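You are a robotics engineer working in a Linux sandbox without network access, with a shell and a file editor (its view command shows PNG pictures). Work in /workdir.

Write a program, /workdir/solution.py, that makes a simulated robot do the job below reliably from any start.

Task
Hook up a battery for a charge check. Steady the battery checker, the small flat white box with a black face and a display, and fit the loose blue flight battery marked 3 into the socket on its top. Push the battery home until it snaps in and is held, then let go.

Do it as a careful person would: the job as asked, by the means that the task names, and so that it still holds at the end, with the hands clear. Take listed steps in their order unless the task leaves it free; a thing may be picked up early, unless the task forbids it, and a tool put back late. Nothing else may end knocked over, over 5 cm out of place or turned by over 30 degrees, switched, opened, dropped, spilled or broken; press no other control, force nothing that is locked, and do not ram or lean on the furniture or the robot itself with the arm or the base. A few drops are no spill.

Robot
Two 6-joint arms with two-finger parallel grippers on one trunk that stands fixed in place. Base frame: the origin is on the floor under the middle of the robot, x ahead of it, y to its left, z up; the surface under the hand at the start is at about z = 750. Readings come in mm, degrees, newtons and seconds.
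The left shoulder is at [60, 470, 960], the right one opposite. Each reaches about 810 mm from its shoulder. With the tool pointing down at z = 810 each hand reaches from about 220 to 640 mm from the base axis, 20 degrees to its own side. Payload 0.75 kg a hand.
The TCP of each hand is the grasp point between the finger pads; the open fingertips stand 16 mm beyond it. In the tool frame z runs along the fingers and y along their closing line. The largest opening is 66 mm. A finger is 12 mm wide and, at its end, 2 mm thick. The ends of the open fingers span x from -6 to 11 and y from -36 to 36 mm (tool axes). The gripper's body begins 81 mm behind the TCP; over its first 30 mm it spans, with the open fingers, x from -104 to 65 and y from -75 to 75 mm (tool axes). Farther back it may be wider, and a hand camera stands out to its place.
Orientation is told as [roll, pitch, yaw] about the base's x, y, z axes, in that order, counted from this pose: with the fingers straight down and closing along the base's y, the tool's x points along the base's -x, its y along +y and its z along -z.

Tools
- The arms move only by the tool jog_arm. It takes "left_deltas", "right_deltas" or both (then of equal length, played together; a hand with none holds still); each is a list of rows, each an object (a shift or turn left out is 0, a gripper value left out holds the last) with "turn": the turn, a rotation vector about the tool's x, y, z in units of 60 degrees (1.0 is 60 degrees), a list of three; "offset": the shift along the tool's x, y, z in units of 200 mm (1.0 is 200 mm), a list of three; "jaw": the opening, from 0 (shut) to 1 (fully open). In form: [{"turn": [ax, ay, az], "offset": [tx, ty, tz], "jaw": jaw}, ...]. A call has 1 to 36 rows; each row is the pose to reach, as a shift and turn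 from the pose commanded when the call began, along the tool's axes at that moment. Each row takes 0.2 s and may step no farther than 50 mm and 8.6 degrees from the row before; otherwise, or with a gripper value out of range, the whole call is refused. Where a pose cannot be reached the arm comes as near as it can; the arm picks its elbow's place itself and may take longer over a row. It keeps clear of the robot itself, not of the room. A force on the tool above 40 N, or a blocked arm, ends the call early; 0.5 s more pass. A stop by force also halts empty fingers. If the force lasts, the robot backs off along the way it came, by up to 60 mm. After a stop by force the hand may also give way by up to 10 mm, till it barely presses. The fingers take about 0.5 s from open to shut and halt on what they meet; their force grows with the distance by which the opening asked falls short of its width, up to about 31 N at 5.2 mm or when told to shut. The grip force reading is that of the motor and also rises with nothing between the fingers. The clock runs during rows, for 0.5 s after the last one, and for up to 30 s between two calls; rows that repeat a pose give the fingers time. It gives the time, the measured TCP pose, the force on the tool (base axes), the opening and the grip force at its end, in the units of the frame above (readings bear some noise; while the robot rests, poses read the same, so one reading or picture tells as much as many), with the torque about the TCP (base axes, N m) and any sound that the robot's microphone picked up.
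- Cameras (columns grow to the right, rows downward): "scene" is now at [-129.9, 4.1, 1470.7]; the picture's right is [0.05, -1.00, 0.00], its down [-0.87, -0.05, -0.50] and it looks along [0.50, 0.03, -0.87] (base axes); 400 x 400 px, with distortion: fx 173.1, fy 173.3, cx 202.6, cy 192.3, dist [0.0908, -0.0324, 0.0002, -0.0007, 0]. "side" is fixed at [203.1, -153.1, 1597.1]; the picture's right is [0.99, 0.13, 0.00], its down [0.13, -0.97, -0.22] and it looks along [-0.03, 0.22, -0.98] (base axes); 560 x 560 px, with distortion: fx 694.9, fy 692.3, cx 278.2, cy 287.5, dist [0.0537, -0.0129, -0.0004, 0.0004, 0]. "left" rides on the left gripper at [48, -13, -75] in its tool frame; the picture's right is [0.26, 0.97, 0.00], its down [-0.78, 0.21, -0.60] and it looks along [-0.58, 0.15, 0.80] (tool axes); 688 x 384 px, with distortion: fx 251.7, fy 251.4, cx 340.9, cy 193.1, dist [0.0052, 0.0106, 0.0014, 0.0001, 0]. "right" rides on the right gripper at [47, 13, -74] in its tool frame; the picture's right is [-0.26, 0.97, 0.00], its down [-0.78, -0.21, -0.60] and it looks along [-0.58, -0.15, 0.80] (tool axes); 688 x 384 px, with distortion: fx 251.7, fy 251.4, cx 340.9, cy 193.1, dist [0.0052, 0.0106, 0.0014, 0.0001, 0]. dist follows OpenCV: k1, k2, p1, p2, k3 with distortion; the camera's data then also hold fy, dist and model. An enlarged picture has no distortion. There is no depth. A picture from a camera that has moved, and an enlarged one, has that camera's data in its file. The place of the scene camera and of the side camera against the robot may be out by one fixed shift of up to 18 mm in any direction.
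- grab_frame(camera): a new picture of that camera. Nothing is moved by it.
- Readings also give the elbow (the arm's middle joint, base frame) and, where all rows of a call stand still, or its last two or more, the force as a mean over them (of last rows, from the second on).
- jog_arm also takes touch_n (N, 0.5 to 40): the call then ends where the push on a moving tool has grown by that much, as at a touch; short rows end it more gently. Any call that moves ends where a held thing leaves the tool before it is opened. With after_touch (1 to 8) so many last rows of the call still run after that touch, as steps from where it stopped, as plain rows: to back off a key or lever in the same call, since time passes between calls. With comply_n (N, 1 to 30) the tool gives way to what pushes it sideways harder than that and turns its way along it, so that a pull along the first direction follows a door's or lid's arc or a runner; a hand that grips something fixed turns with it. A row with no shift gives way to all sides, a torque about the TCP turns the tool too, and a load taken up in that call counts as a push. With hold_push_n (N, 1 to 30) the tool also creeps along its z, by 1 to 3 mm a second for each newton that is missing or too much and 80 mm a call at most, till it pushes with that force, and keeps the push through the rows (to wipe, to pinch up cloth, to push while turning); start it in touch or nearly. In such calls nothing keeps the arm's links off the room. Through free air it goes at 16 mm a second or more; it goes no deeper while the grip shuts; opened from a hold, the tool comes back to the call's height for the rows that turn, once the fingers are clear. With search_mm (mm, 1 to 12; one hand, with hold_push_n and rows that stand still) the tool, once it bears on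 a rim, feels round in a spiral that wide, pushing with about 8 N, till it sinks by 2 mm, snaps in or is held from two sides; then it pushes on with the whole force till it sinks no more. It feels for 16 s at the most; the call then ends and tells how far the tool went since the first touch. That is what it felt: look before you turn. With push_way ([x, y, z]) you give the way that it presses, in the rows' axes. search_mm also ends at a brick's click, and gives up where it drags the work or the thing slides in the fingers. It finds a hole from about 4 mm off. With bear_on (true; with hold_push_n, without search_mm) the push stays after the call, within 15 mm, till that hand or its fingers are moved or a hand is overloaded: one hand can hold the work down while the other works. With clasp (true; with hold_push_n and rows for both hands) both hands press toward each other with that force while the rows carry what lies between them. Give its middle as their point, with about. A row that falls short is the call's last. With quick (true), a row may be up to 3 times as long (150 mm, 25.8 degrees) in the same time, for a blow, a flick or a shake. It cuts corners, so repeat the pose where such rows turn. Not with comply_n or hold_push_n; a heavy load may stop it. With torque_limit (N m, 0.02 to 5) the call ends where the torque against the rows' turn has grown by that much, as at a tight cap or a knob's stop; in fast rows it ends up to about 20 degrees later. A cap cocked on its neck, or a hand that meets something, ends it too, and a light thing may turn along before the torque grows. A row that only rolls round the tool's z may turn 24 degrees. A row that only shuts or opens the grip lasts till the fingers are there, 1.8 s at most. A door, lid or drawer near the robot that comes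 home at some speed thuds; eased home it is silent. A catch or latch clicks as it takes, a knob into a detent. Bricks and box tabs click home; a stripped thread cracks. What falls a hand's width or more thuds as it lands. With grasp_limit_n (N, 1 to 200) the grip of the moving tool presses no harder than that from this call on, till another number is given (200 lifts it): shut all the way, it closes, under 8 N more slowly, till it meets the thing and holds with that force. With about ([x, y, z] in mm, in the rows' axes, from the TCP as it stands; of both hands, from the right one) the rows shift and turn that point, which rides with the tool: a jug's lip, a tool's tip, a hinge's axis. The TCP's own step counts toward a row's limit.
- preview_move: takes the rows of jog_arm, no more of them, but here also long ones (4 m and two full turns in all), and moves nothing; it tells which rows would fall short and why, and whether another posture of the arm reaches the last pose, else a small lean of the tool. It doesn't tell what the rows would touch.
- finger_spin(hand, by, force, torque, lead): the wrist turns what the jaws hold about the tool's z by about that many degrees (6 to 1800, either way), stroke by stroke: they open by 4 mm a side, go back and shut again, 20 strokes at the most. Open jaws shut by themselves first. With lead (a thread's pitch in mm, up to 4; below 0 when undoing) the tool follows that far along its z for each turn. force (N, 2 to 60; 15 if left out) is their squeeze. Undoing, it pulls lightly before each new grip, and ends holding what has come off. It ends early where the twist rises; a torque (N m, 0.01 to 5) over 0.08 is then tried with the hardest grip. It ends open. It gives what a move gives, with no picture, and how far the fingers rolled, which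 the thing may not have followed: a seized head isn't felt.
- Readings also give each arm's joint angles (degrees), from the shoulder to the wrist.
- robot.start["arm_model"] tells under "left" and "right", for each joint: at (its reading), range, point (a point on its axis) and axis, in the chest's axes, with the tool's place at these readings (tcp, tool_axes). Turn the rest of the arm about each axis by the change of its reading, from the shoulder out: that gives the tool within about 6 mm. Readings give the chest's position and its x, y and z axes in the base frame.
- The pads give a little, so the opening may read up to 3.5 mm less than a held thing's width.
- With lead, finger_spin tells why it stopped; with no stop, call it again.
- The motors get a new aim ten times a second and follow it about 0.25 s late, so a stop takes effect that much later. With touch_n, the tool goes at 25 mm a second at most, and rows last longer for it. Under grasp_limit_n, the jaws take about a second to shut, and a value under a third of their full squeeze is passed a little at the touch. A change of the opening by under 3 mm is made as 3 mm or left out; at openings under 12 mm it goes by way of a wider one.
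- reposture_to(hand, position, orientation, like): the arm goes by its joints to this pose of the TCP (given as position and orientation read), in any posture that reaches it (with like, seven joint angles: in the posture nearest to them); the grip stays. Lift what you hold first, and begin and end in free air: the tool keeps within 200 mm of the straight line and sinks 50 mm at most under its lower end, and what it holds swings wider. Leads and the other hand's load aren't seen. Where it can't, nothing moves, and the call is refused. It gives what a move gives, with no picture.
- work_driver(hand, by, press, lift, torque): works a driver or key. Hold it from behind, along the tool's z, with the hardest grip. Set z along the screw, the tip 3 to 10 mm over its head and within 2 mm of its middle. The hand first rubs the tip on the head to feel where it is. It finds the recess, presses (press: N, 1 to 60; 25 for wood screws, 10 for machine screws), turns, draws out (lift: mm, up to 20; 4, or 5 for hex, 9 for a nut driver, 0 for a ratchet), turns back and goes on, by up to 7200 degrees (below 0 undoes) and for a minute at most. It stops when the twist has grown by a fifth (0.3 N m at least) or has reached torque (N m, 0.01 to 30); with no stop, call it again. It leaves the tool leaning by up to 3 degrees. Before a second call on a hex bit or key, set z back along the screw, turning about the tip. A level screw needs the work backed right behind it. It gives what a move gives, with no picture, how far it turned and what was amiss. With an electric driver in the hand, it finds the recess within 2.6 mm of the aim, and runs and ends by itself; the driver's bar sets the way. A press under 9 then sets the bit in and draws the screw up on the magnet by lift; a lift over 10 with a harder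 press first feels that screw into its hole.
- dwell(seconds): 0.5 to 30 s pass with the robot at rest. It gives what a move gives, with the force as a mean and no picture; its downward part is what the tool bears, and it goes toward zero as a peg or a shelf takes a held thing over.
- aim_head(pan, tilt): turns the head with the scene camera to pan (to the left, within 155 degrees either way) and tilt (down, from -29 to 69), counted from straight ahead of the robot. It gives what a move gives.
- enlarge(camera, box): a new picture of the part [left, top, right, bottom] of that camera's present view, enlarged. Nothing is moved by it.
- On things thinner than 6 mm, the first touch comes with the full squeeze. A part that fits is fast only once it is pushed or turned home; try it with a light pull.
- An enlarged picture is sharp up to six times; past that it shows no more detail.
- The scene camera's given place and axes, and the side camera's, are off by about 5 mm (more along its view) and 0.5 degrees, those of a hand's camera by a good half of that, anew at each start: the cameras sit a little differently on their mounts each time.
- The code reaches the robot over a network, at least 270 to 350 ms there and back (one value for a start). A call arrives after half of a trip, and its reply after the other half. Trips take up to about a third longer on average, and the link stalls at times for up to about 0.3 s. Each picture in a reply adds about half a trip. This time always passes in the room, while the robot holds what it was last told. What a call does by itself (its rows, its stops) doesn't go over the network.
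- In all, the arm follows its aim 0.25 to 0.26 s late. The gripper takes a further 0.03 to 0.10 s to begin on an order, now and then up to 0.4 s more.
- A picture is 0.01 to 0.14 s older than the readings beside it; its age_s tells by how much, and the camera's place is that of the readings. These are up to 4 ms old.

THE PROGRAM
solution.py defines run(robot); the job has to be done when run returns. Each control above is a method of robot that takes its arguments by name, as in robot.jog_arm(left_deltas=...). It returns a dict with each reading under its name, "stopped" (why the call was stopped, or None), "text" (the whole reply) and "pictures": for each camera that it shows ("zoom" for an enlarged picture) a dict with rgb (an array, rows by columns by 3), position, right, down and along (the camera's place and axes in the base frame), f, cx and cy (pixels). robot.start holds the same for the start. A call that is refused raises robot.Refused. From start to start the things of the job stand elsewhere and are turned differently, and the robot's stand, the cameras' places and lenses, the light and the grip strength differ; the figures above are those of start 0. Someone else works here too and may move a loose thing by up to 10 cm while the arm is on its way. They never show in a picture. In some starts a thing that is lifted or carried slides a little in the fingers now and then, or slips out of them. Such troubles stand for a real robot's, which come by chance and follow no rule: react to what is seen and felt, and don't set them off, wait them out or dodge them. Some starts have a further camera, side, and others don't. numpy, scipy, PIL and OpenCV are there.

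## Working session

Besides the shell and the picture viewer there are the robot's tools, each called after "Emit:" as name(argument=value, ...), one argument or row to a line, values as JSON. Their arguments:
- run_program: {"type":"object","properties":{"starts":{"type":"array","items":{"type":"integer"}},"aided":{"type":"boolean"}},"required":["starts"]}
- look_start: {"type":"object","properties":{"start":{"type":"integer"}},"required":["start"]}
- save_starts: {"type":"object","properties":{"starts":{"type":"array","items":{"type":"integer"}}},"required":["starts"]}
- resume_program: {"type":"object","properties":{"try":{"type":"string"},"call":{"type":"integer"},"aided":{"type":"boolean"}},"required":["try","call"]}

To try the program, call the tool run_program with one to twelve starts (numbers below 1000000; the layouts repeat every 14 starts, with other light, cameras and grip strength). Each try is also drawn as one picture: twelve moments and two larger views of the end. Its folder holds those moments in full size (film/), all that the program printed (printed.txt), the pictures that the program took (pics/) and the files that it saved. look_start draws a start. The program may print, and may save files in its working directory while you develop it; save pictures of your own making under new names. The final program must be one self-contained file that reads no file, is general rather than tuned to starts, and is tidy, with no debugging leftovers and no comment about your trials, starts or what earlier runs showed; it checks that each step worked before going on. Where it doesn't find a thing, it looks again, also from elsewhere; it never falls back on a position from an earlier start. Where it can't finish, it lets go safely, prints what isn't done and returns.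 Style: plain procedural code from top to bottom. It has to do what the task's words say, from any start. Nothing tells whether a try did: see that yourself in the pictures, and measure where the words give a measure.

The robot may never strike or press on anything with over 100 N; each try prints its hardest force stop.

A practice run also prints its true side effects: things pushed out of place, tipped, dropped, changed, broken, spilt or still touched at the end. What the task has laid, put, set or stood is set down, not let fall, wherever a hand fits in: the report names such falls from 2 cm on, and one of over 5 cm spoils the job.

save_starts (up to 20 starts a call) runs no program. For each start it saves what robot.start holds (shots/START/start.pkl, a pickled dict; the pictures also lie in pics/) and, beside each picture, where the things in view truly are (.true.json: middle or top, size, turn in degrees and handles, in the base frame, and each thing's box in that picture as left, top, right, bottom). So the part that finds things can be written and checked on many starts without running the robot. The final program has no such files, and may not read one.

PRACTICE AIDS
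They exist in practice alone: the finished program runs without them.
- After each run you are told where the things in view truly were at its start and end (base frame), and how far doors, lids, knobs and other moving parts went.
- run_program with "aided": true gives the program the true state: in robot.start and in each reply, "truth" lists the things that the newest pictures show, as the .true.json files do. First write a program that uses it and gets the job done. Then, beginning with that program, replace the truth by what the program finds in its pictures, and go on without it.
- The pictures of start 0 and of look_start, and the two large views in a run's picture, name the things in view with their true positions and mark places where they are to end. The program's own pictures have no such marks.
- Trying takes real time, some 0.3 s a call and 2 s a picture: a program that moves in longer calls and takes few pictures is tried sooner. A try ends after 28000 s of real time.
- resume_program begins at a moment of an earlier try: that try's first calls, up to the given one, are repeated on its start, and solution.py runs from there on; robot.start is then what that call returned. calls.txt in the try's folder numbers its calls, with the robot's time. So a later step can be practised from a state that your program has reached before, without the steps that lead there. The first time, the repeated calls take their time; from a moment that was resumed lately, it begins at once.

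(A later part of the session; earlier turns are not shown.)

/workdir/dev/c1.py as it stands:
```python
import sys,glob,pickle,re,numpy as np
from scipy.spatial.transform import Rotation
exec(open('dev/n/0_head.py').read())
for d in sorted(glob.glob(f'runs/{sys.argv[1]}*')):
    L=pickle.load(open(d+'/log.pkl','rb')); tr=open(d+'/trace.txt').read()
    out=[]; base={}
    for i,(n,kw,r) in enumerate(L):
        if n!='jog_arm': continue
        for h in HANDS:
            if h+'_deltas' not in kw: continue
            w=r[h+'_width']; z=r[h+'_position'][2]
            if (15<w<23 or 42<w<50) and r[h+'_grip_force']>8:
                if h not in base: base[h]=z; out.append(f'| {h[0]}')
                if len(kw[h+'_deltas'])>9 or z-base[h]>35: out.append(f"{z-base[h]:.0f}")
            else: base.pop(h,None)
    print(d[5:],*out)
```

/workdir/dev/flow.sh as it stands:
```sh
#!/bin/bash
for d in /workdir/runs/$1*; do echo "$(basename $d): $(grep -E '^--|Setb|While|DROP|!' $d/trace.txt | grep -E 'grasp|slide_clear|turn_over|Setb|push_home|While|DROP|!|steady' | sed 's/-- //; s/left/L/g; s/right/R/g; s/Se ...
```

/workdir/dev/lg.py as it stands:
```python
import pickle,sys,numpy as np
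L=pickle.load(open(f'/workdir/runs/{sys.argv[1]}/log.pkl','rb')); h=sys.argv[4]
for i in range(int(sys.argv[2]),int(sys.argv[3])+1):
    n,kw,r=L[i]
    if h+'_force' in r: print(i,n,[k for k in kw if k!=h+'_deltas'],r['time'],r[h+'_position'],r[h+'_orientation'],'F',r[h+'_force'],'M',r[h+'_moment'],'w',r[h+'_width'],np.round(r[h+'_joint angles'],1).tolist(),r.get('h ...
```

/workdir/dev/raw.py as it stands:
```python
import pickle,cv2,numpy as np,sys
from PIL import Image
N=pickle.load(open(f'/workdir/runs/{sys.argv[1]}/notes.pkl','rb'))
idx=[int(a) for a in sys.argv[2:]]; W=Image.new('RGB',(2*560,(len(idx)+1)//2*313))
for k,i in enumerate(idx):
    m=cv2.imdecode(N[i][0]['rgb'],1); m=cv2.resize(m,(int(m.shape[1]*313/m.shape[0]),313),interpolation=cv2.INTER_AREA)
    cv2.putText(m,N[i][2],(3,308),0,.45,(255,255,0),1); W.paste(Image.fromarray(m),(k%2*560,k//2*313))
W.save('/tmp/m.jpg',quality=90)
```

Emit:
run_program(
  starts=[103,117,131,104,105,106,107,108],
)

```text
start 103: the program ran to its end; ended at 408 s after 218 calls; force stops 0; side effects: none; picture: runs/035_start103/film.png
truly, at the start (base frame, mm): battery checker middle [277.0, -29.0, 764.0], turned -74.0 degrees; bench scale tare button middle [474.0, -205.0, 769.0], slid to -0.0 (shut 0.0, open 2.0); white remote elevator stick middle [515.0, 180.0, 803.0], turned to 0.0 degrees (shut 0.0, open 22.0); white remote throttle stick middle [502.0, 269.0, 802.0], turned to -0.0 degrees (shut 0.0, open 32.0); white remote flight mode switch middle [490.0, 225.0, 787.0], slid to 4.0 (shut 0.0, open 8.0); white remote power button middle [508.0, 226.0, 786.0], slid to -0.0 (shut 0.0, open 1.0); white remote aileron gimbal middle [515.0, 180.0, 786.0], turned to 0.0 degrees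 (shut -22.0, open 22.0); remote control middle [488.0, 224.0, 768.0], turned -85.0 degrees; bench scale middle [560.0, -150.0, 759.0], turned -90.0 degrees; number 3 flight battery middle [300.0, 50.0, 754.0], turned -90.0 degrees; balsa sheet middle [540.0, -380.0, 753.0], turned -96.0 degrees; balsa offcut middle [689.0, -94.0, 753.0], turned -98.0 degrees; starboard sport plane propeller middle [717.0, 128.0, 796.0], turned to -0.0 degrees (shut 0.0, open 360.0); spare wing panel middle [695.0, -380.0, 754.0], turned -90.0 degrees; port sport plane propeller middle [711.0, 0.0, 796.0], turned to -0.0 degrees (shut 0.0, open 360.0); thrust stand switch middle [759.0, -205.0, 780.0], slid to 0.0 (shut 0.0, open 10.0)
truly, at the end (base frame, mm): battery checker middle [277.0, -25.0, 764.0], turned -74.0 degrees; white remote throttle stick middle [502.0, 269.0, 802.0], turned to -0.0 degrees (shut 0.0, open 32.0); white remote flight mode switch middle [490.0, 225.0, 787.0], slid to 4.0 (shut 0.0, open 8.0); bench scale tare button middle [474.0, -205.0, 769.0], slid to -0.0 (shut 0.0, open 2.0); remote control middle [488.0, 224.0, 768.0], turned -85.0 degrees; white remote power button middle [508.0, 226.0, 786.0], slid to -0.0 (shut 0.0, open 1.0); white remote elevator stick middle [515.0, 180.0, 803.0], turned to 0.0 degrees (shut 0.0, open 22.0); white remote aileron gimbal middle [515.0, 180.0, 786.0], turned to 0.0 degrees (shut -22.0, open 22.0); number 3 flight battery middle [283.0, -53.0, 775.0], turned -74.0 degrees; balsa sheet middle [540.0, -380.0, 753.0], turned -96.0 degrees; bench scale middle [560.0, -150.0, 759.0], turned -90.0 degrees; plywood doubler middle [475.0, -580.0, 751.0], turned -79.0 degrees; instruction leaflet middle [558.0, 544.0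, 750.0], its own corners [[458.0, 614.0, 750.0], [458.0, 474.0, 750.0], [658.0, 474.0, 750.0], [658.0, 614.0, 750.0]], 100% lying open; spare wing panel middle [695.0, -380.0, 754.0], turned -90.0 degrees; sanding block middle [620.0, -550.0, 765.0], turned -10.0 degrees; starboard sport plane propeller middle [717.0, 128.0, 796.0], turned to -0.0 degrees (shut 0.0, open 360.0)
truly, parts that move: bench scale tare button slides from 0 (shut) to 2 (open) mm: -0 at the start, -0 to -0 on the way, -0 at the end; white remote elevator stick turns from 0 (shut) to 22 (open) degrees: 0 at the start, 0 to 0 on the way, 0 at the end; white remote throttle stick turns from 0 (shut) to 32 (open) degrees: -0 at the start, -0 to -0 on the way, -0 at the end; white remote flight mode switch slides from 0 (shut) to 8 (open) mm: 4 at the start, 4 to 4 on the way, 4 at the end; white remote power button slides from 0 (shut) to 1 (open) mm: -0 at the start, -0 to -0 on the way, -0 at the end; white remote aileron gimbal turns from -22 (shut) to 22 (open) degrees: 0 at the start, 0 to 0 on the way, 0 at the end; starboard sport plane propeller turns from 0 (shut) to 360 (open) degrees: -0 at the start, -0 to -0 on the way, -0 at the end; port sport plane propeller turns from 0 (shut) to 360 (open) degrees: -0 at the start, -0 to -0 on the way, -0 at the end
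Setback: the right arm goes no lower
The battery is home and held, and the display shows its charge.
cpu 40

start 117: the program ran to its end; ended at 323 s after 176 calls; force stops 0; side effects: none; picture: runs/035_start117/film.png
truly, at the start (base frame, mm): battery checker middle [277.0, -29.0, 764.0], turned -74.0 degrees; bench scale tare button middle [474.0, -205.0, 769.0], slid to -0.0 (shut 0.0, open 2.0); bench scale middle [560.0, -150.0, 759.0], turned -90.0 degrees; number 3 flight battery middle [300.0, 50.0, 754.0], turned -90.0 degrees; white remote elevator stick middle [515.0, 180.0, 803.0], turned to 0.0 degrees (shut 0.0, open 22.0); white remote flight mode switch middle [490.0, 225.0, 787.0], slid to 4.0 (shut 0.0, open 8.0); white remote aileron gimbal middle [515.0, 180.0, 786.0], turned to 0.0 degrees (shut -22.0, open 22.0); white remote power button middle [508.0, 226.0, 786.0], slid to -0.0 (shut 0.0, open 1.0); white remote right turning trim button middle [489.0, 258.0, 786.0], slid to -0.0 (shut 0.0, open 1.0); white remote throttle stick middle [502.0, 269.0, 802.0], turned to -0.0 degrees (shut 0.0, open 32.0); remote control middle [488.0, 224.0, 768.0], turned -85.0 degrees; white remote rudder gimbal middle [508.0, 269.0, 786.0], turned to 0.0 degrees (shut -22.0, open 22.0); balsa sheet middle [540.0, -380.0, 753.0], turned -96.0 degrees; balsa offcut middle [689.0, -94.0, 753.0], turned -98.0 degrees; port sport plane propeller middle [711.0, 0.0, 796.0], turned to -0.0 degrees (shut 0.0, open 360.0); thrust stand knob middle [759.0, -97.0, 784.0], turned to 0.0 degrees (shut 0.0, open 180.0)
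truly, at the end (base frame, mm): battery checker middle [277.0, -20.0, 764.0], turned -73.0 degrees; white remote throttle stick middle [502.0, 269.0, 802.0], turned to -0.0 degrees (shut 0.0, open 32.0); white remote right turning trim button middle [489.0, 258.0, 786.0], slid to -0.0 (shut 0.0, open 1.0); white remote flight mode switch middle [490.0, 225.0, 787.0], slid to 4.0 (shut 0.0, open 8.0); white remote rudder gimbal middle [508.0, 269.0, 786.0], turned to 0.0 degrees (shut -22.0, open 22.0); bench scale tare button middle [474.0, -205.0, 769.0], slid to -0.0 (shut 0.0, open 2.0); remote control middle [488.0, 224.0, 768.0], turned -85.0 degrees; white remote power button middle [508.0, 226.0, 786.0], slid to -0.0 (shut 0.0, open 1.0); white remote elevator stick middle [515.0, 180.0, 803.0], turned to 0.0 degrees (shut 0.0, open 22.0); white remote aileron gimbal middle [515.0, 180.0, 786.0], turned to 0.0 degrees (shut -22.0, open 22.0); number 3 flight battery middle [283.0, -48.0, 775.0], turned -73.0 degrees; balsa sheet middle [540.0, -380.0, 753.0], turned -96.0 degrees; bench scale middle [560.0, -150.0, 759.0], turned -90.0 degrees; plywood doubler middle [475.0, -580.0, 751.0], turned -79.0 degrees; instruction leaflet middle [558.0, 544.0, 750.0], its own corners [[458.0, 614.0, 750.0], [458.0, 474.0, 750.0], [658.0, 474.0, 750.0], [658.0, 614.0, 750.0]], 100% lying open; spare wing panel middle [695.0, -380.0, 754.0], turned -90.0 degrees
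truly, parts that move: bench scale tare button slides from 0 (shut) to 2 (open) mm: -0 at the start, -0 to -0 on the way, -0 at the end; white remote elevator stick turns from 0 (shut) to 22 (open) degrees: 0 at the start, 0 to 0 on the way, 0 at the end; white remote flight mode switch slides from 0 (shut) to 8 (open) mm: 4 at the start, 4 to 4 on the way, 4 at the end; white remote aileron gimbal turns from -22 (shut) to 22 (open) degrees: 0 at the start, 0 to 0 on the way, 0 at the end; white remote power button slides from 0 (shut) to 1 (open) mm: -0 at the start, -0 to -0 on the way, -0 at the end; white remote right turning trim button slides from 0 (shut) to 1 (open) mm: -0 at the start, -0 to -0 on the way, -0 at the end; white remote throttle stick turns from 0 (shut) to 32 (open) degrees: -0 at the start, -0 to -0 on the way, -0 at the end; white remote rudder gimbal turns from -22 (shut) to 22 (open) degrees: 0 at the start, 0 to 0 on the way, 0 at the end
Setback: the right arm goes no lower
Setback: the right arm cannot reach its place
The battery is home and held, and the display shows its charge.
cpu 37

start 131: the program ran to its end; ended at 449 s after 188 calls; force stops 0; side effects: none; picture: runs/035_start131/film.png
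truly, at the start (base frame, mm): battery checker middle [277.0, -29.0, 764.0], turned -74.0 degrees; white remote elevator stick middle [515.0, 180.0, 803.0], turned to 0.0 degrees (shut 0.0, open 22.0); white remote flight mode switch middle [490.0, 225.0, 787.0], slid to 4.0 (shut 0.0, open 8.0); white remote throttle stick middle [502.0, 269.0, 802.0], turned to -0.0 degrees (shut 0.0, open 32.0); white remote power button middle [508.0, 226.0, 786.0], slid to -0.0 (shut 0.0, open 1.0); white remote aileron gimbal middle [515.0, 180.0, 786.0], turned to 0.0 degrees (shut -22.0, open 22.0); white remote rudder gimbal middle [508.0, 269.0, 786.0], turned to 0.0 degrees (shut -22.0, open 22.0); remote control middle [488.0, 224.0, 768.0], turned -85.0 degrees; bench scale tare button middle [474.0, -205.0, 769.0], slid to -0.0 (shut 0.0, open 2.0); number 3 flight battery middle [300.0, 50.0, 754.0], turned -90.0 degrees; bench scale middle [560.0, -150.0, 759.0], turned -90.0 degrees; starboard sport plane propeller middle [717.0, 128.0, 796.0], turned to -0.0 degrees (shut 0.0, open 360.0); balsa sheet middle [540.0, -380.0, 753.0], turned -96.0 degrees
truly, at the end (base frame, mm): battery checker middle [278.0, -28.0, 764.0], turned -73.0 degrees; white remote throttle stick middle [502.0, 269.0, 802.0], turned to -0.0 degrees (shut 0.0, open 32.0); white remote flight mode switch middle [490.0, 225.0, 787.0], slid to 4.0 (shut 0.0, open 8.0); white remote rudder gimbal middle [508.0, 269.0, 786.0], turned to 0.0 degrees (shut -22.0, open 22.0); bench scale tare button middle [474.0, -205.0, 769.0], slid to -0.0 (shut 0.0, open 2.0); remote control middle [488.0, 224.0, 768.0], turned -85.0 degrees; white remote power button middle [508.0, 226.0, 786.0], slid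 to -0.0 (shut 0.0, open 1.0); white remote elevator stick middle [515.0, 180.0, 803.0], turned to 0.0 degrees (shut 0.0, open 22.0); white remote aileron gimbal middle [515.0, 180.0, 786.0], turned to 0.0 degrees (shut -22.0, open 22.0); number 3 flight battery middle [284.0, -55.0, 775.0], turned -73.0 degrees; balsa sheet middle [540.0, -380.0, 753.0], turned -96.0 degrees; bench scale middle [560.0, -150.0, 759.0], turned -90.0 degrees; plywood doubler middle [475.0, -580.0, 751.0], turned -79.0 degrees; instruction leaflet middle [558.0, 544.0, 750.0], its own corners [[458.0, 614.0, 750.0], [458.0, 474.0, 750.0], [658.0, 474.0, 750.0], [658.0, 614.0, 750.0]], 100% lying open; spare wing panel middle [695.0, -380.0, 754.0], turned -90.0 degrees; sanding block middle [620.0, -550.0, 765.0], turned -10.0 degrees
truly, parts that move: white remote elevator stick turns from 0 (shut) to 22 (open) degrees: 0 at the start, 0 to 0 on the way, 0 at the end; white remote flight mode switch slides from 0 (shut) to 8 (open) mm: 4 at the start, 4 to 4 on the way, 4 at the end; white remote throttle stick turns from 0 (shut) to 32 (open) degrees: -0 at the start, -0 to -0 on the way, -0 at the end; white remote power button slides from 0 (shut) to 1 (open) mm: -0 at the start, -0 to -0 on the way, -0 at the end; white remote aileron gimbal turns from -22 (shut) to 22 (open) degrees: 0 at the start, 0 to 0 on the way, 0 at the end; white remote rudder gimbal turns from -22 (shut) to 22 (open) degrees: 0 at the start, 0 to 0 on the way, 0 at the end; bench scale tare button slides from 0 (shut) to 2 (open) mm: -0 at the start, -0 to -0 on the way, -0 at the end; starboard sport plane propeller turns from 0 (shut) to 360 (open) degrees: -0 at the start, -0 to -0 on the way, -0 at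 the end
The battery is home and held, and the display shows its charge.
cpu 136

start 104: the program ran to its end; ended at 150 s after 80 calls; force stops 0; side effects: none; picture: runs/035_start104/film.png
truly, at the start (base frame, mm): battery checker middle [285.0, -45.0, 764.0], turned -21.0 degrees; bench scale tare button middle [474.0, -155.0, 769.0], slid to -0.0 (shut 0.0, open 2.0); white remote elevator stick middle [515.0, 230.0, 803.0], turned to 0.0 degrees (shut 0.0, open 22.0); white remote flight mode switch middle [490.0, 276.0, 787.0], slid to 4.0 (shut 0.0, open 8.0); white remote aileron gimbal middle [515.0, 230.0, 786.0], turned to 0.0 degrees (shut -22.0, open 22.0); number 3 flight battery middle [300.0, 100.0, 754.0], turned -90.0 degrees; white remote power button middle [508.0, 276.0, 786.0], slid to -0.0 (shut 0.0, open 1.0); bench scale middle [560.0, -100.0, 759.0], turned -90.0 degrees; white remote throttle stick middle [502.0, 319.0, 802.0], turned to -0.0 degrees (shut 0.0, open 32.0); remote control middle [488.0, 274.0, 768.0], turned -85.0 degrees; white remote rudder gimbal middle [508.0, 320.0, 786.0], turned to 0.0 degrees (shut -22.0, open 22.0); balsa sheet middle [540.0, -330.0, 753.0], turned -96.0 degrees; balsa offcut middle [689.0, -44.0, 753.0], turned -98.0 degrees; starboard sport plane propeller middle [717.0, 178.0, 796.0], turned to -0.0 degrees (shut 0.0, open 360.0); spare wing panel middle [695.0, -330.0, 754.0], turned -90.0 degrees; port sport plane propeller middle [711.0, 50.0, 796.0], turned to -0.0 degrees (shut 0.0, open 360.0)
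truly, at the end (base frame, mm): battery checker middle [288.0, -45.0, 764.0], turned -22.0 degrees; white remote flight mode switch middle [490.0, 276.0, 787.0], slid to 4.0 (shut 0.0, open 8.0); white remote throttle stick middle [502.0, 319.0, 802.0], turned to -0.0 degrees (shut 0.0, open 32.0); remote control middle [488.0, 274.0, 768.0], turned -85.0 degrees; white remote power button middle [508.0, 276.0, 786.0], slid to -0.0 (shut 0.0, open 1.0); white remote elevator stick middle [515.0, 230.0, 803.0], turned to 0.0 degrees (shut 0.0, open 22.0); white remote rudder gimbal middle [508.0, 320.0, 786.0], turned to 0.0 degrees (shut -22.0, open 22.0); white remote aileron gimbal middle [515.0, 230.0, 786.0], turned to 0.0 degrees (shut -22.0, open 22.0); bench scale tare button middle [474.0, -155.0, 769.0], slid to -0.0 (shut 0.0, open 2.0); number 3 flight battery middle [313.0, -57.0, 775.0], turned -21.0 degrees; balsa sheet middle [540.0, -330.0, 753.0], turned -96.0 degrees; plywood doubler middle [475.0, -530.0, 751.0], turned -79.0 degrees; bench scale middle [560.0, -100.0, 759.0], turned -90.0 degrees; spare wing panel middle [695.0, -330.0, 754.0], turned -90.0 degrees; sanding block middle [620.0, -500.0, 765.0], turned -10.0 degrees; foam offcut middle [475.0, -634.0, 753.0], turned -70.0 degrees
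truly, parts that move: bench scale tare button slides from 0 (shut) to 2 (open) mm: -0 at the start, -0 to -0 on the way, -0 at the end; white remote elevator stick turns from 0 (shut) to 22 (open) degrees: 0 at the start, 0 to 0 on the way, 0 at the end; white remote flight mode switch slides from 0 (shut) to 8 (open) mm: 4 at the start, 4 to 4 on the way, 4 at the end; white remote aileron gimbal turns from -22 (shut) to 22 (open) degrees: 0 at the start, 0 to 0 on the way, 0 at the end; white remote power button slides from 0 (shut) to 1 (open) mm: -0 at the start, -0 to -0 on the way, -0 at the end; white remote throttle stick turns from 0 (shut) to 32 (open) degrees: -0 at the start, -0 to -0 on the way, -0 at the end; white remote rudder gimbal turns from -22 (shut) to 22 (open) degrees: 0 at the start, 0 to 0 on the way, 0 at the end; starboard sport plane propeller turns from 0 (shut) to 360 (open) degrees: -0 at the start, -0 to -0 on the way, -0 at the end
The battery is home and held, and the display shows its charge.
cpu 11

start 105: the program ran to its end; ended at 168 s after 93 calls; force stops 0; side effects: none; picture: runs/035_start105/film.png
truly, at the start (base frame, mm): battery checker middle [380.0, -37.0, 764.0], turned 178.0 degrees; bench scale tare button middle [474.0, -155.0, 769.0], slid to -0.0 (shut 0.0, open 2.0); bench scale middle [560.0, -100.0, 759.0], turned -90.0 degrees; number 3 flight battery middle [300.0, 100.0, 754.0], turned -90.0 degrees; balsa sheet middle [540.0, -330.0, 753.0], turned -96.0 degrees; white remote elevator stick middle [515.0, 230.0, 803.0], turned to 0.0 degrees (shut 0.0, open 22.0); white remote aileron gimbal middle [515.0, 230.0, 786.0], turned to 0.0 degrees (shut -22.0, open 22.0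); white remote power button middle [508.0, 276.0, 786.0], slid to -0.0 (shut 0.0, open 1.0); white remote throttle stick middle [502.0, 319.0, 802.0], turned to -0.0 degrees (shut 0.0, open 32.0); remote control middle [488.0, 274.0, 768.0], turned -85.0 degrees; white remote rudder gimbal middle [508.0, 319.0, 786.0], turned to 0.0 degrees (shut -22.0, open 22.0); balsa offcut middle [689.0, -44.0, 753.0], turned -98.0 degrees; spare wing panel middle [695.0, -330.0, 754.0], turned -90.0 degrees; thrust stand switch middle [759.0, -155.0, 780.0], slid to 0.0 (shut 0.0, open 10.0); port sport plane propeller middle [711.0, 50.0, 796.0], turned to -0.0 degrees (shut 0.0, open 360.0); thrust stand knob middle [759.0, -47.0, 784.0], turned to 0.0 degrees (shut 0.0, open 180.0)
truly, at the end (base frame, mm): battery checker middle [381.0, -40.0, 764.0], turned -180.0 degrees; white remote throttle stick middle [502.0, 319.0, 802.0], turned to -0.0 degrees (shut 0.0, open 32.0); remote control middle [488.0, 274.0, 768.0], turned -85.0 degrees; white remote power button middle [508.0, 276.0, 786.0], slid to -0.0 (shut 0.0, open 1.0); white remote elevator stick middle [515.0, 230.0, 803.0], turned to 0.0 degrees (shut 0.0, open 22.0); white remote rudder gimbal middle [508.0, 319.0, 786.0], turned to 0.0 degrees (shut -22.0, open 22.0); white remote aileron gimbal middle [515.0, 230.0, 786.0], turned to 0.0 degrees (shut -22.0, open 22.0); bench scale tare button middle [474.0, -155.0, 769.0], slid to -0.0 (shut 0.0, open 2.0); balsa sheet middle [540.0, -330.0, 753.0], turned -96.0 degrees; number 3 flight battery middle [353.0, -38.0, 775.0], turned 179.0 degrees; bench scale middle [560.0, -100.0, 759.0], turned -90.0 degrees; plywood doubler middle [475.0, -530.0, 751.0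], turned -79.0 degrees; balsa offcut middle [615.0, -445.0, 753.0], turned -15.0 degrees; spare wing panel middle [695.0, -330.0, 754.0], turned -90.0 degrees; sanding block middle [620.0, -500.0, 765.0], turned -10.0 degrees; foam offcut middle [474.0, -634.0, 753.0], turned -70.0 degrees
truly, parts that move: bench scale tare button slides from 0 (shut) to 2 (open) mm: -0 at the start, -0 to -0 on the way, -0 at the end; white remote elevator stick turns from 0 (shut) to 22 (open) degrees: 0 at the start, 0 to 0 on the way, 0 at the end; white remote aileron gimbal turns from -22 (shut) to 22 (open) degrees: 0 at the start, 0 to 0 on the way, 0 at the end; white remote power button slides from 0 (shut) to 1 (open) mm: -0 at the start, -0 to -0 on the way, -0 at the end; white remote throttle stick turns from 0 (shut) to 32 (open) degrees: -0 at the start, -0 to -0 on the way, -0 at the end; white remote rudder gimbal turns from -22 (shut) to 22 (open) degrees: 0 at the start, 0 to 0 on the way, 0 at the end; thrust stand switch slides from 0 (shut) to 10 (open) mm: 0 at the start, 0 to 0 on the way, 0 at the end; port sport plane propeller turns from 0 (shut) to 360 (open) degrees: -0 at the start, -0 to -0 on the way, -0 at the end
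The battery is home and held, and the display shows its charge.
cpu 12

start 106: the program ran to its end; ended at 164 s after 91 calls; force stops 0; side effects: none; picture: runs/035_start106/film.png
truly, at the start (base frame, mm): battery checker middle [264.0, -70.0, 764.0], turned 50.0 degrees; number 3 flight battery middle [350.0, 50.0, 754.0], turned -90.0 degrees; white remote elevator stick middle [565.0, 180.0, 803.0], turned to 0.0 degrees (shut 0.0, open 22.0); white remote left steering trim button middle [545.0, 193.0, 786.0], slid to -0.0 (shut 0.0, open 1.0); bench scale tare button middle [524.0, -205.0, 769.0], slid to -0.0 (shut 0.0, open 2.0); white remote flight mode switch middle [540.0, 225.0, 787.0], slid to 4.0 (shut 0.0, open 8.0); white remote aileron gimbal middle [565.0, 180.0, 786.0], turned to 0.0 degrees (shut -22.0, open 22.0); white remote power button middle [558.0, 226.0, 786.0], slid to -0.0 (shut 0.0, open 1.0); white remote throttle stick middle [552.0, 269.0, 802.0], turned to -0.0 degrees (shut 0.0, open 32.0); remote control middle [538.0, 224.0, 768.0], turned -85.0 degrees; white remote rudder gimbal middle [558.0, 269.0, 786.0], turned to 0.0 degrees (shut -22.0, open 22.0); bench scale middle [610.0, -150.0, 759.0], turned -90.0 degrees
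truly, at the end (base frame, mm): battery checker middle [269.0, -67.0, 764.0], turned 49.0 degrees; white remote throttle stick middle [552.0, 269.0, 802.0], turned to -0.0 degrees (shut 0.0, open 32.0); bench scale tare button middle [524.0, -205.0, 769.0], slid to -0.0 (shut 0.0, open 2.0); white remote rudder gimbal middle [558.0, 269.0, 786.0], turned to 0.0 degrees (shut -22.0, open 22.0); remote control middle [538.0, 224.0, 768.0], turned -85.0 degrees; white remote power button middle [558.0, 226.0, 786.0], slid to -0.0 (shut 0.0, open 1.0); white remote elevator stick middle [565.0, 180.0, 803.0], turned to 0.0 degrees (shut 0.0, open 22.0); number 3 flight battery middle [289.0, -47.0, 775.0], turned 51.0 degrees; white remote aileron gimbal middle [565.0, 180.0, 786.0], turned to 0.0 degrees (shut -22.0, open 22.0); balsa sheet middle [590.0, -380.0, 753.0], turned -96.0 degrees; bench scale middle [610.0, -150.0, 759.0], turned -90.0 degrees; plywood doubler middle [525.0, -580.0, 751.0], turned -79.0 degrees; instruction leaflet middle [608.0, 544.0, 750.0], its own corners [[508.0, 614.0, 750.0], [508.0, 474.0, 750.0], [708.0, 474.0, 750.0], [708.0, 614.0, 750.0]], 100% lying open; spare wing panel middle [745.0, -380.0, 754.0], turned -90.0 degrees
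truly, parts that move: white remote elevator stick turns from 0 (shut) to 22 (open) degrees: 0 at the start, 0 to 0 on the way, 0 at the end; white remote left steering trim button slides from 0 (shut) to 1 (open) mm: -0 at the start, -0 to -0 on the way, -0 at the end; bench scale tare button slides from 0 (shut) to 2 (open) mm: -0 at the start, -0 to -0 on the way, -0 at the end; white remote flight mode switch slides from 0 (shut) to 8 (open) mm: 4 at the start, 4 to 4 on the way, 4 at the end; white remote aileron gimbal turns from -22 (shut) to 22 (open) degrees: 0 at the start, 0 to 0 on the way, 0 at the end; white remote power button slides from 0 (shut) to 1 (open) mm: -0 at the start, -0 to -0 on the way, -0 at the end; white remote throttle stick turns from 0 (shut) to 32 (open) degrees: -0 at the start, -0 to -0 on the way, -0 at the end; white remote rudder gimbal turns from -22 (shut) to 22 (open) degrees: 0 at the start, 0 to 0 on the way, 0 at the end
The battery is home and held, and the display shows its charge.
cpu 13

start 107: the program ran to its end; ended at 289 s after 155 calls; force stops 0; side effects: none; picture: runs/035_start107/film.png
truly, at the start (base frame, mm): battery checker middle [367.0, -2.0, 764.0], turned 56.0 degrees; white remote elevator stick middle [515.0, 230.0, 803.0], turned to 0.0 degrees (shut 0.0, open 22.0); white remote right steering trim button middle [496.0, 229.0, 786.0], slid to -0.0 (shut 0.0, open 1.0); white remote left steering trim button middle [495.0, 243.0, 786.0], slid to -0.0 (shut 0.0, open 1.0); white remote flight mode switch middle [490.0, 275.0, 787.0], slid to 4.0 (shut 0.0, open 8.0); white remote nose-up trim button middle [503.0, 253.0, 786.0], slid to -0.0 (shut 0.0, open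 1.0); white remote aileron gimbal middle [515.0, 230.0, 786.0], turned to 0.0 degrees (shut -22.0, open 22.0); white remote nose-down trim button middle [516.0, 256.0, 786.0], slid to -0.0 (shut 0.0, open 1.0); white remote power button middle [508.0, 276.0, 786.0], slid to -0.0 (shut 0.0, open 1.0); white remote throttle stick middle [502.0, 319.0, 802.0], turned to -0.0 degrees (shut 0.0, open 32.0); white remote light button middle [499.0, 299.0, 786.0], slid to -0.0 (shut 0.0, open 1.0); white remote right turning trim button middle [489.0, 308.0, 786.0], slid to -0.0 (shut 0.0, open 1.0); white remote rate button middle [512.0, 298.0, 786.0], slid to -0.0 (shut 0.0, open 1.0); white remote left turning trim button middle [488.0, 321.0, 786.0], slid to -0.0 (shut 0.0, open 1.0); remote control middle [488.0, 274.0, 768.0], turned -85.0 degrees; white remote rudder gimbal middle [508.0, 319.0, 786.0], turned to 0.0 degrees (shut -22.0, open 22.0)
truly, at the end (base frame, mm): battery checker middle [401.0, 76.0, 764.0], turned 55.0 degrees; white remote flight mode switch middle [490.0, 275.0, 787.0], slid to 4.0 (shut 0.0, open 8.0); white remote right turning trim button middle [489.0, 308.0, 786.0], slid to -0.0 (shut 0.0, open 1.0); white remote left turning trim button middle [488.0, 321.0, 786.0], slid to -0.0 (shut 0.0, open 1.0); white remote throttle stick middle [502.0, 319.0, 802.0], turned to -0.0 degrees (shut 0.0, open 32.0); white remote left steering trim button middle [495.0, 243.0, 786.0], slid to -0.0 (shut 0.0, open 1.0); white remote light button middle [499.0, 299.0, 786.0], slid to -0.0 (shut 0.0, open 1.0); white remote right steering trim button middle [496.0, 229.0, 786.0], slid to -0.0 (shut 0.0, open 1.0); white remote nose-up trim button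 middle [503.0, 253.0, 786.0], slid to -0.0 (shut 0.0, open 1.0); remote control middle [488.0, 274.0, 768.0], turned -85.0 degrees; white remote power button middle [508.0, 276.0, 786.0], slid to -0.0 (shut 0.0, open 1.0); white remote elevator stick middle [515.0, 230.0, 803.0], turned to 0.0 degrees (shut 0.0, open 22.0); white remote rudder gimbal middle [508.0, 319.0, 786.0], turned to 0.0 degrees (shut -22.0, open 22.0); white remote rate button middle [512.0, 298.0, 786.0], slid to -0.0 (shut 0.0, open 1.0); white remote nose-down trim button middle [516.0, 256.0, 786.0], slid to -0.0 (shut 0.0, open 1.0); white remote aileron gimbal middle [515.0, 230.0, 786.0], turned to 0.0 degrees (shut -22.0, open 22.0)
truly, parts that move: white remote elevator stick turns from 0 (shut) to 22 (open) degrees: 0 at the start, 0 to 0 on the way, 0 at the end; white remote right steering trim button slides from 0 (shut) to 1 (open) mm: -0 at the start, -0 to -0 on the way, -0 at the end; white remote left steering trim button slides from 0 (shut) to 1 (open) mm: -0 at the start, -0 to -0 on the way, -0 at the end; white remote flight mode switch slides from 0 (shut) to 8 (open) mm: 4 at the start, 4 to 4 on the way, 4 at the end; white remote nose-up trim button slides from 0 (shut) to 1 (open) mm: -0 at the start, -0 to -0 on the way, -0 at the end; white remote aileron gimbal turns from -22 (shut) to 22 (open) degrees: 0 at the start, 0 to 0 on the way, 0 at the end; white remote nose-down trim button slides from 0 (shut) to 1 (open) mm: -0 at the start, -0 to -0 on the way, -0 at the end; white remote power button slides from 0 (shut) to 1 (open) mm: -0 at the start, -0 to -0 on the way, -0 at the end
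Setback: the right camera does not find the checker where it was
The battery is home and held, and the display shows its charge.
cpu 24

start 108: the program ran to its end; ended at 173 s after 99 calls; force stops 0; side effects: none; picture: runs/035_start108/film.png
truly, at the start (base frame, mm): battery checker middle [349.0, 19.0, 764.0], turned -152.0 degrees; white remote elevator stick middle [515.0, 280.0, 803.0], turned to 0.0 degrees (shut 0.0, open 22.0); white remote right steering trim button middle [496.0, 280.0, 786.0], slid to -0.0 (shut 0.0, open 1.0); white remote flight mode switch middle [490.0, 326.0, 787.0], slid to 4.0 (shut 0.0, open 8.0); bench scale tare button middle [474.0, -105.0, 769.0], slid to -0.0 (shut 0.0, open 2.0); white remote throttle stick middle [502.0, 369.0, 802.0], turned to -0.0 degrees (shut 0.0, open 32.0); white remote power button middle [508.0, 326.0, 786.0], slid to -0.0 (shut 0.0, open 1.0); white remote aileron gimbal middle [515.0, 280.0, 786.0], turned to 0.0 degrees (shut -22.0, open 22.0); white remote left turning trim button middle [488.0, 371.0, 786.0], slid to -0.0 (shut 0.0, open 1.0); remote control middle [488.0, 324.0, 768.0], turned -85.0 degrees; white remote rudder gimbal middle [508.0, 370.0, 786.0], turned to 0.0 degrees (shut -22.0, open 22.0); number 3 flight battery middle [300.0, 150.0, 754.0], turned -90.0 degrees; bench scale middle [560.0, -50.0, 759.0], turned -90.0 degrees; balsa sheet middle [540.0, -280.0, 753.0], turned -96.0 degrees; starboard sport plane propeller middle [717.0, 228.0, 796.0], turned to -0.0 degrees (shut 0.0, open 360.0); balsa offcut middle [689.0, 6.0, 753.0], turned -98.0 degrees
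truly, at the end (base frame, mm): battery checker middle [364.0, -46.0, 764.0], turned -151.0 degrees; white remote right steering trim button middle [496.0, 280.0, 786.0], slid to -0.0 (shut 0.0, open 1.0); white remote flight mode switch middle [490.0, 326.0, 787.0], slid to 4.0 (shut 0.0, open 8.0); white remote elevator stick middle [515.0, 280.0, 803.0], turned to 0.0 degrees (shut 0.0, open 22.0); remote control middle [488.0, 324.0, 768.0], turned -85.0 degrees; white remote left turning trim button middle [488.0, 371.0, 786.0], slid to -0.0 (shut 0.0, open 1.0); white remote throttle stick middle [502.0, 369.0, 802.0], turned to -0.0 degrees (shut 0.0, open 32.0); white remote power button middle [508.0, 326.0, 786.0], slid to -0.0 (shut 0.0, open 1.0); white remote aileron gimbal middle [515.0, 280.0, 786.0], turned to 0.0 degrees (shut -22.0, open 22.0); white remote rudder gimbal middle [508.0, 370.0, 786.0], turned to 0.0 degrees (shut -22.0, open 22.0); number 3 flight battery middle [338.0, -58.0, 775.0], turned -153.0 degrees; balsa sheet middle [540.0, -280.0, 753.0], turned -96.0 degrees; bench scale tare button middle [474.0, -105.0, 769.0], slid to -0.0 (shut 0.0, open 2.0); plywood doubler middle [475.0, -480.0, 751.0], turned -79.0 degrees; bench scale middle [560.0, -50.0, 759.0], turned -90.0 degrees; sanding block middle [620.0, -450.0, 765.0], turned -10.0 degrees
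truly, parts that move: white remote elevator stick turns from 0 (shut) to 22 (open) degrees: 0 at the start, 0 to 0 on the way, 0 at the end; white remote right steering trim button slides from 0 (shut) to 1 (open) mm: -0 at the start, -0 to -0 on the way, -0 at the end; white remote flight mode switch slides from 0 (shut) to 8 (open) mm: 4 at the start, 4 to 4 on the way, 4 at the end; bench scale tare button slides from 0 (shut) to 2 (open) mm: -0 at the start, -0 to -0 on the way, -0 at the end; white remote throttle stick turns from 0 (shut) to 32 (open) degrees: -0 at the start, -0 to -0 on the way, -0 at the end; white remote power button slides from 0 (shut) to 1 (open) mm: -0 at the start, -0 to -0 on the way, -0 at the end; white remote aileron gimbal turns from -22 (shut) to 22 (open) degrees: 0 at the start, 0 to 0 on the way, 0 at the end; white remote left turning trim button slides from 0 (shut) to 1 (open) mm: -0 at the start, -0 to -0 on the way, -0 at the end
Setback: the right camera does not find the checker where it was
The battery is home and held, and the display shows its charge.
cpu 20
```

```bash
cd /workdir; dev/flow.sh 035_start1[013][1378]; for s in 103 117; do grep -B4 -A3 "goes no lower" runs/035_start$s/trace.txt | cut -c1-200; done; grep -h "long travel" runs/035*/trace.txt | sort | uniq -c | tr '\n' ';'; python3 dev/c1.py 035
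```

```text
035_start103: grasp c5 R (0, 0)|SB R arm goes no lower|slide_clear c40|grasp c67 R (180, -18)|grasp c140 R (-90, 0)|steady c165 L|push_home c197| ! 201 ['heard: snap']|
035_start107: grasp c5 L (90, 0)|steady c32 R|SB R camera does not find the checker where it was|grasp c72 L (-90, 0)|steady c104 R|push_home c131| ! 137 ['heard: snap']|
035_start108: grasp c6 L (90, -24)|steady c35 R|SB R camera does not find the checker where it was|steady c46 R|push_home c73| ! 81 ['heard: snap']|
035_start117: grasp c5 R (0, 0)|SB R arm goes no lower|slide_clear c36|grasp c64 R (90, -12)|SB R arm cannot reach its place|grasp c100 R (90, -12)|steady c131 L|push_home c156|
035_start131: grasp c5 R (0, 0)|grasp c117 R (-90, 0)|steady c140 L|push_home c166| ! 170 ['heard: snap']|
4 c8 t17 right B0.86 [301.6  69.4 752.5] [ -0.   -1.2 -92.3] tip [22.6  1.7 60.5]
5 c11 t21 right B1.00 [299.5  69.6 752.5] [  1.9   2.9 -92.4] tip [-0.7  4.  29.7]
6 c14 t26 right B1.00 [297.7  68.4 754.2] [  2.4   3.8 -91.8] tip [-1.9  2.8 15.2]
touch right [7.9 8.1 7.3 6.1 4.7 4.7 4.4 4.4 4.3 4.2 4.1 3.8 3.4] Fz [-6 -4 -4 -5 -3 -2 -1  0  1  3  3  5  5]
Setback: the right arm goes no lower
-- draw_back c27
-- carry_on c36
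7 c37 t64 scene C0.83 [277.4 -30.1 749.9] [  0.6  -0.3 -73.6]
5 c9 t19 right B0.86 [303.4  72.8 751.8] [  0.7   2.3 -92. ] tip [35.1  7.9 64.2]
6 c12 t24 right B1.00 [299.7  71.9 751.6] [  1.7   3.6 -92.5] tip [-3.9  4.9 30.6]
7 c15 t29 right B1.00 [298.4  71.1 752.5] [  2.3   4.3 -92.1] tip [-2.3  1.7 16.6]
touch right [7.1 7.3 7.7 8.2 8.2 8.1 7.  6.8 6.8] Fz [-7 -4 -3 -2 -2  0  0  2  4]
Setback: the right arm goes no lower
-- draw_back c24
-- carry_on c32
8 c33 t60 scene C0.80 [281.1 -41.6 756. ] [  0.4  -0.6 -73.9]
      4 long travel left 31;      2 long travel left 35;      1 long travel left 37;      1 long travel left 39;      1 long travel left 41;      1 long travel left 43;      1 long travel left 51;      2 long travel right 33;      1 long travel right 35;      2 long travel right 39;      2 long travel right 49;      2 long travel right 51;035_start103 | r 47 43 36 39 49 46 42 43 | r 44 43 37 42 41 40 37
035_start104 | l 46 46 44 47
035_start105 | l 43 46 46 46 51 49 49 37
035_start106 | l 44 45 43 50 48
035_start107 | l 45 45 45 45 46 46 | l 44 45 43 50 33
035_start108 | l 45 46 44 45 45 44 44
035_start117 | r 38 30 39 42 38
035_start131 | r 43 43 43 43 41 50 49 | r 46 46 45 49 48 48 36
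```

```bash
cd /workdir; python3 dev/lg.py 035_start103 12 27 right | cut -c1-170; sed -n '/carry_on c32/,/grasp c100/p' runs/035_start117/trace.txt | cut -c1-170 | grep -v "scene B"; sed -n '/draw_back c[23]/,/grasp c117/p' runs/035_start131/trace.txt | cut -c1-120 | grep -v " scene "
```

```text
12 jog_arm [] 24.3 [298.2, 61.2, 774.8] [1.8, 1.6, -92.5] F [13.1, 28.3, -4.7] M [-0.37, 0.27, -0.01] w 66.1 [66.2, 59.0, 0.0, 48.2, -1.1, 70.5, 159.1] 
13 jog_arm [] 26.5 [299.1, 63.4, 785.3] [2.0, 3.1, -92.5] F [12.8, 30.4, -5.6] M [-0.45, 0.11, -0.02] w 66.1 [66.1, 57.4, 0.0, 49.5, -0.8, 69.5, 158.9] 
15 jog_arm [] 29.0 [298.3, 62.3, 777.7] [2.4, 3.7, -91.9] F [13.4, 28.5, -5.5] M [-0.39, 0.16, -0.02] w 66.1 [66.2, 57.0, 0.0, 51.9, -0.9, 66.8, 158.4] 
16 jog_arm [] 30.3 [298.3, 62.8, 777.9] [2.5, 3.9, -91.8] F [11.0, 22.9, -4.4] M [-0.37, 0.19, -0.08] w 66.1 [66.2, 56.9, 0.0, 51.9, -0.9, 66.6, 158.4] 
17 jog_arm [] 31.6 [298.4, 63.4, 777.1] [2.6, 4.1, -91.8] F [10.5, 22.6, -4.0] M [-0.37, 0.21, -0.03] w 66.1 [66.2, 56.9, 0.0, 52.1, -0.9, 66.2, 158.4] 
18 jog_arm [] 32.8 [298.3, 62.8, 775.9] [2.6, 4.1, -91.7] F [11.1, 25.7, -4.8] M [-0.42, 0.19, -0.04] w 66.1 [66.2, 56.9, 0.0, 52.4, -0.9, 65.9, 158.4] 
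19 jog_arm [] 34.0 [298.1, 63.2, 774.5] [2.7, 4.3, -91.7] F [10.0, 24.3, -3.0] M [-0.35, 0.18, -0.03] w 66.1 [66.2, 56.9, 0.0, 52.7, -0.9, 65.3, 158.4] 
20 jog_arm [] 35.3 [298.2, 63.6, 774.5] [2.8, 4.5, -91.7] F [7.0, 15.2, -2.0] M [-0.44, 0.17, -0.04] w 66.1 [66.2, 56.8, 0.0, 52.8, -0.9, 65.2, 158.4] 
21 jog_arm [] 36.5 [298.5, 64.3, 774.2] [2.9, 4.7, -91.7] F [5.1, 10.9, -0.8] M [-0.31, 0.14, -0.08] w 66.1 [66.2, 56.8, 0.0, 53.0, -1.0, 64.7, 158.4] 
22 jog_arm [] 37.7 [298.6, 64.6, 774.2] [2.9, 4.8, -91.7] F [3.0, 5.9, 0.0] M [-0.38, 0.21, -0.04] w 66.1 [66.3, 56.8, 0.0, 53.0, -1.0, 64.6, 158.4] 
23 jog_arm [] 39.0 [298.7, 64.8, 774.1] [2.9, 4.9, -91.7] F [-1.3, -2.4, 1.1] M [-0.37, 0.17, -0.02] w 66.1 [66.3, 56.8, 0.0, 53.0, -1.0, 64.5, 158.4] 
24 jog_arm [] 40.2 [299.2, 66.1, 774.0] [3.1, 5.3, -91.6] F [2.4, 4.8, 2.6] M [-0.44, 0.18, -0.08] w 66.1 [66.3, 56.8, 0.0, 53.0, -1.0, 64.1, 158.4] 
25 jog_arm [] 41.4 [299.5, 66.9, 773.9] [3.2, 5.5, -91.6] F [2.5, 3.9, 2.9] M [-0.38, 0.18, -0.05] w 66.1 [66.3, 56.8, 0.0, 53.0, -1.0, 63.8, 158.4] 
26 jog_arm [] 42.6 [299.8, 67.9, 773.6] [3.3, 5.8, -91.6] F [1.3, 2.3, 5.0] M [-0.39, 0.2, -0.07] w 66.1 [66.3, 56.9, 0.0, 53.1, -1.0, 63.4, 158.4] 
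27 jog_arm [] 43.9 [300.1, 68.5, 773.2] [3.4, 6.0, -91.6] F [3.2, 6.7, 4.9] M [-0.38, 0.17, -0.04] w 66.1 [66.3, 56.9, 0.0, 53.1, -1.0, 63.1, 158.4] 
-- carry_on c32
8 c33 t60 scene C0.80 [281.1 -41.6 756. ] [  0.4  -0.6 -73.9]
9 c34 t60 scene C0.76 [279.8 -41.8 757.6] [  0.3  -0.6 -73.8]
-- slide_clear c36
long travel left 31
12 c39 t76 left B0.92 [296.5  53.  750.5] [ -0.2   0.9 -84.6] tip [15.5  6.  72.5]
13 c43 t82 left B0.87 [298.   53.  748.5] [ -0.4   1.3 -84.5] tip [-0.5 -1.  40.5]
14 c45 t84 left B0.92 [298.4  52.7 748.5] [  0.4   1.5 -84.6] tip [-0.3  0.9 25.4]
touch left [7.2 5.3 2.9 2.2 2.  1.8 1.7] Fz [ 4  5  5  7  8 12 14]
-- draw_back c53
long travel left 31
-- carry_on c60
15 c61 t116 scene C0.80 [280.8 -41.5 748.9] [  0.3  -0.5 -73.9]
16 c62 t116 scene C0.76 [279.6 -41.7 750.4] [  0.3  -0.5 -73.8]
-- grasp c64 right (90, -12)
19 c66 t129 right B0.33 [273.8  42.3 741.2] [  0.2  -0.5 -75.8] tip [-13.7  30.6  63.3]
20 c67 t129 right B0.95 [294.  105.1 752.5] [ -0.5   3.8 -90.8] tip [37.9  5.9 54.7]
21 c71 t136 right B0.83 [294.8 103.3 751. ] [  0.2   2.  -91.9] tip [-7.2 -2.8 38.5]
22 c74 t141 right B0.83 [294.7 102.6 750.8] [ -0.6   2.6 -92. ] tip [ 2.4 -5.1 22.6]
23 c77 t146 right B0.93 [292.7 103.2 750.9] [ -1.2   2.4 -92.1] tip [-1.2 -1.5 33.6]
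24 c80 t152 right B0.93 [292.5 102.2 750.1] [ -1.    1.8 -92.2] tip [-2.4 -4.2 18.2]
touch right [ 9.   6.6  2.5  2.6  0.5 -0.9 -0.9 -0.9] Fz [ 4  3  3  4  3  8  9 11]
25 c89 t163 right B0.85 [292.7 101.1 749.4] [ -0.4   1.1 -92.1] tip [-2.1 -3.3  0.9]
depth right 0.5
Setback: the right arm cannot reach its place
-- draw_back c90
-- carry_on c96
26 c97 t179 scene C0.80 [280.7 -41.5 748.6] [  0.3  -0.5 -73.9]
27 c98 t179 scene C0.76 [279.7 -41.7 749.8] [  0.3  -0.5 -73.8]
-- grasp c100 right (90, -12)
```

```bash
cd /workdir; head -2 runs/035_start117/trace.txt; sed -n '/-- set_down/,/grasp c117/p' runs/035_start131/trace.txt | cut -c1-100 | sed -E 's/ +/ /g' | awk '!/scene B0.[0-2]/' | head -50
```

```text
-- carry_on c0
0 c1 t0 scene C0.83 [287.8 -43.3 752.2] [  0.8  -0.3 -73.5]
-- set_down c48 ('right', (0, 0)) ('right', (-90, 0))
touch right [ 9. 6.3 3.6 1.4 -0.6 -3.2 -6. -8.7 -9.9 -10.1 -10.4] Fz [ 5 5 5 6 6 
letgo [0.7 0.4 0.3] [1.6 0.3 0.2] [ 2.3 1.4 12.7] [ 0.2 0.3 38.2] [ 1.9 2.1 38.8]
-- draw_back c68
-- carry_on c70
15 c71 t126 scene C0.88 [277.4 -20.4 751.2] [ 0.6 -0.3 -73.5]
16 c72 t126 scene C0.92 [277.7 -20.6 750. ] [ 0.7 -0.6 -73.6]
17 c73 t126 scene B0.59 [ 326.1 -136.8 750.2] [-0. -0. 2.2]
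20 c76 t126 scene B0.44 [ 325.4 -136.7 750.1] [-0. -0. 1.3]
22 c78 t126 scene B0.61 [ 325.9 -136.8 750.2] [-0. -0. 1.5]
29 c85 t126 scene B0.59 [ 325.8 -136.7 750.2] [-0. -0. 1.]
36 c92 t126 scene B0.41 [ 326.2 -131.5 750.2] [-0. -0. -0.6]
long travel left 39
40 c98 t196 left B0.40 [318.5 -40.9 732.3] [ 0.2 -0.7 22.1] tip [ 62.9 105.2 172.8]
41 c99 t196 left B0.21 [313.7 -30.9 730.8] [-0. -1.2 23. ] tip [ 66.5 92.5 174.1]
42 c100 t196 left B0.00 [197.5 -5.8 750. ] [ 0. 0. -168.] tip [-152.5 -54.2 156.2]
43 c101 t196 left B0.00 [195. 184.2 750. ] [ 0. 0. -162.] tip [-101. 143.5 156.2]
long travel left 43
44 c104 t232 left B0.00 [461.7 167.6 749.8] [ 0. -0. 118.8] tip [-44.8 179.3 156.3]
45 c105 t232 left B0.00 [336.5 -99.9 749.9] [ 0. 0.1 -174.5] tip [ -3.7 -142.2 156.2]
46 c106 t232 left B0.00 [342.8 -94.2 750. ] [ -0. 0. 179.8] tip [ 16.9 -136.2 156. ]
47 c108 t258 left B0.00 [456.5 284.1 749.9] [ -0.2 0. -72.4] tip [ 29.5 -142.6 148.9]
48 c109 t258 left B0.00 [196.7 194.2 750. ] [ 0. 0. -12.] tip [126.4 46.2 149.3]
49 c110 t258 left B0.00 [195. 154.2 750. ] [ 0. 0. -174.] tip [-140.3 -44.5 149.3]
long travel right 39
50 c114 t295 right B0.44 [ 336.1 -132.9 766.5] [0.1 0.7 0.4] tip [ -2.7 53.7 140.4]
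51 c115 t295 right B0.90 [ 331.7 -130.6 745.3] [-0.7 2.6 0.5] tip [ -4. 49. 162.3]
long travel right 39
-- grasp c117 right (-90, 0)
```

```bash
cd /workdir; sed -n '/carry_on c70/,/c81/p' runs/035_start131/trace.txt | cut -c1-80; python3 dev/raw.py 035_start131 17 18 50 51
```

```text
-- carry_on c70
15 c71 t126 scene C0.88 [277.4 -20.4 751.2] [  0.6  -0.3 -73.5]
16 c72 t126 scene C0.92 [277.7 -20.6 750. ] [  0.7  -0.6 -73.6]
17 c73 t126 scene B0.59 [ 326.1 -136.8  750.2] [-0.  -0.   2.2]
18 c74 t126 scene B0.18 [ 320.3 -138.   750. ] [ 0.  -0.  23.7]
19 c75 t126 scene B0.00 [449.4 114.2 750. ] [ -0.    0.  -29.5]
20 c76 t126 scene B0.44 [ 325.4 -136.7  750.1] [-0.  -0.   1.3]
21 c77 t126 scene B0.15 [ 320.2 -138.   750. ] [-0.  -0.  23.7]
22 c78 t126 scene B0.61 [ 325.9 -136.8  750.2] [-0.  -0.   1.5]
23 c79 t126 scene B0.17 [ 321.2 -138.1  750. ] [ 0.  0. 22.]
24 c80 t126 scene B0.00 [ 325.5 -136.9  750.1] [  -0.    0. -179.]
25 c81 t126 scene B0.00 [ 320.2 -136.8  750.1] [   0.     0.  -179.3]
```

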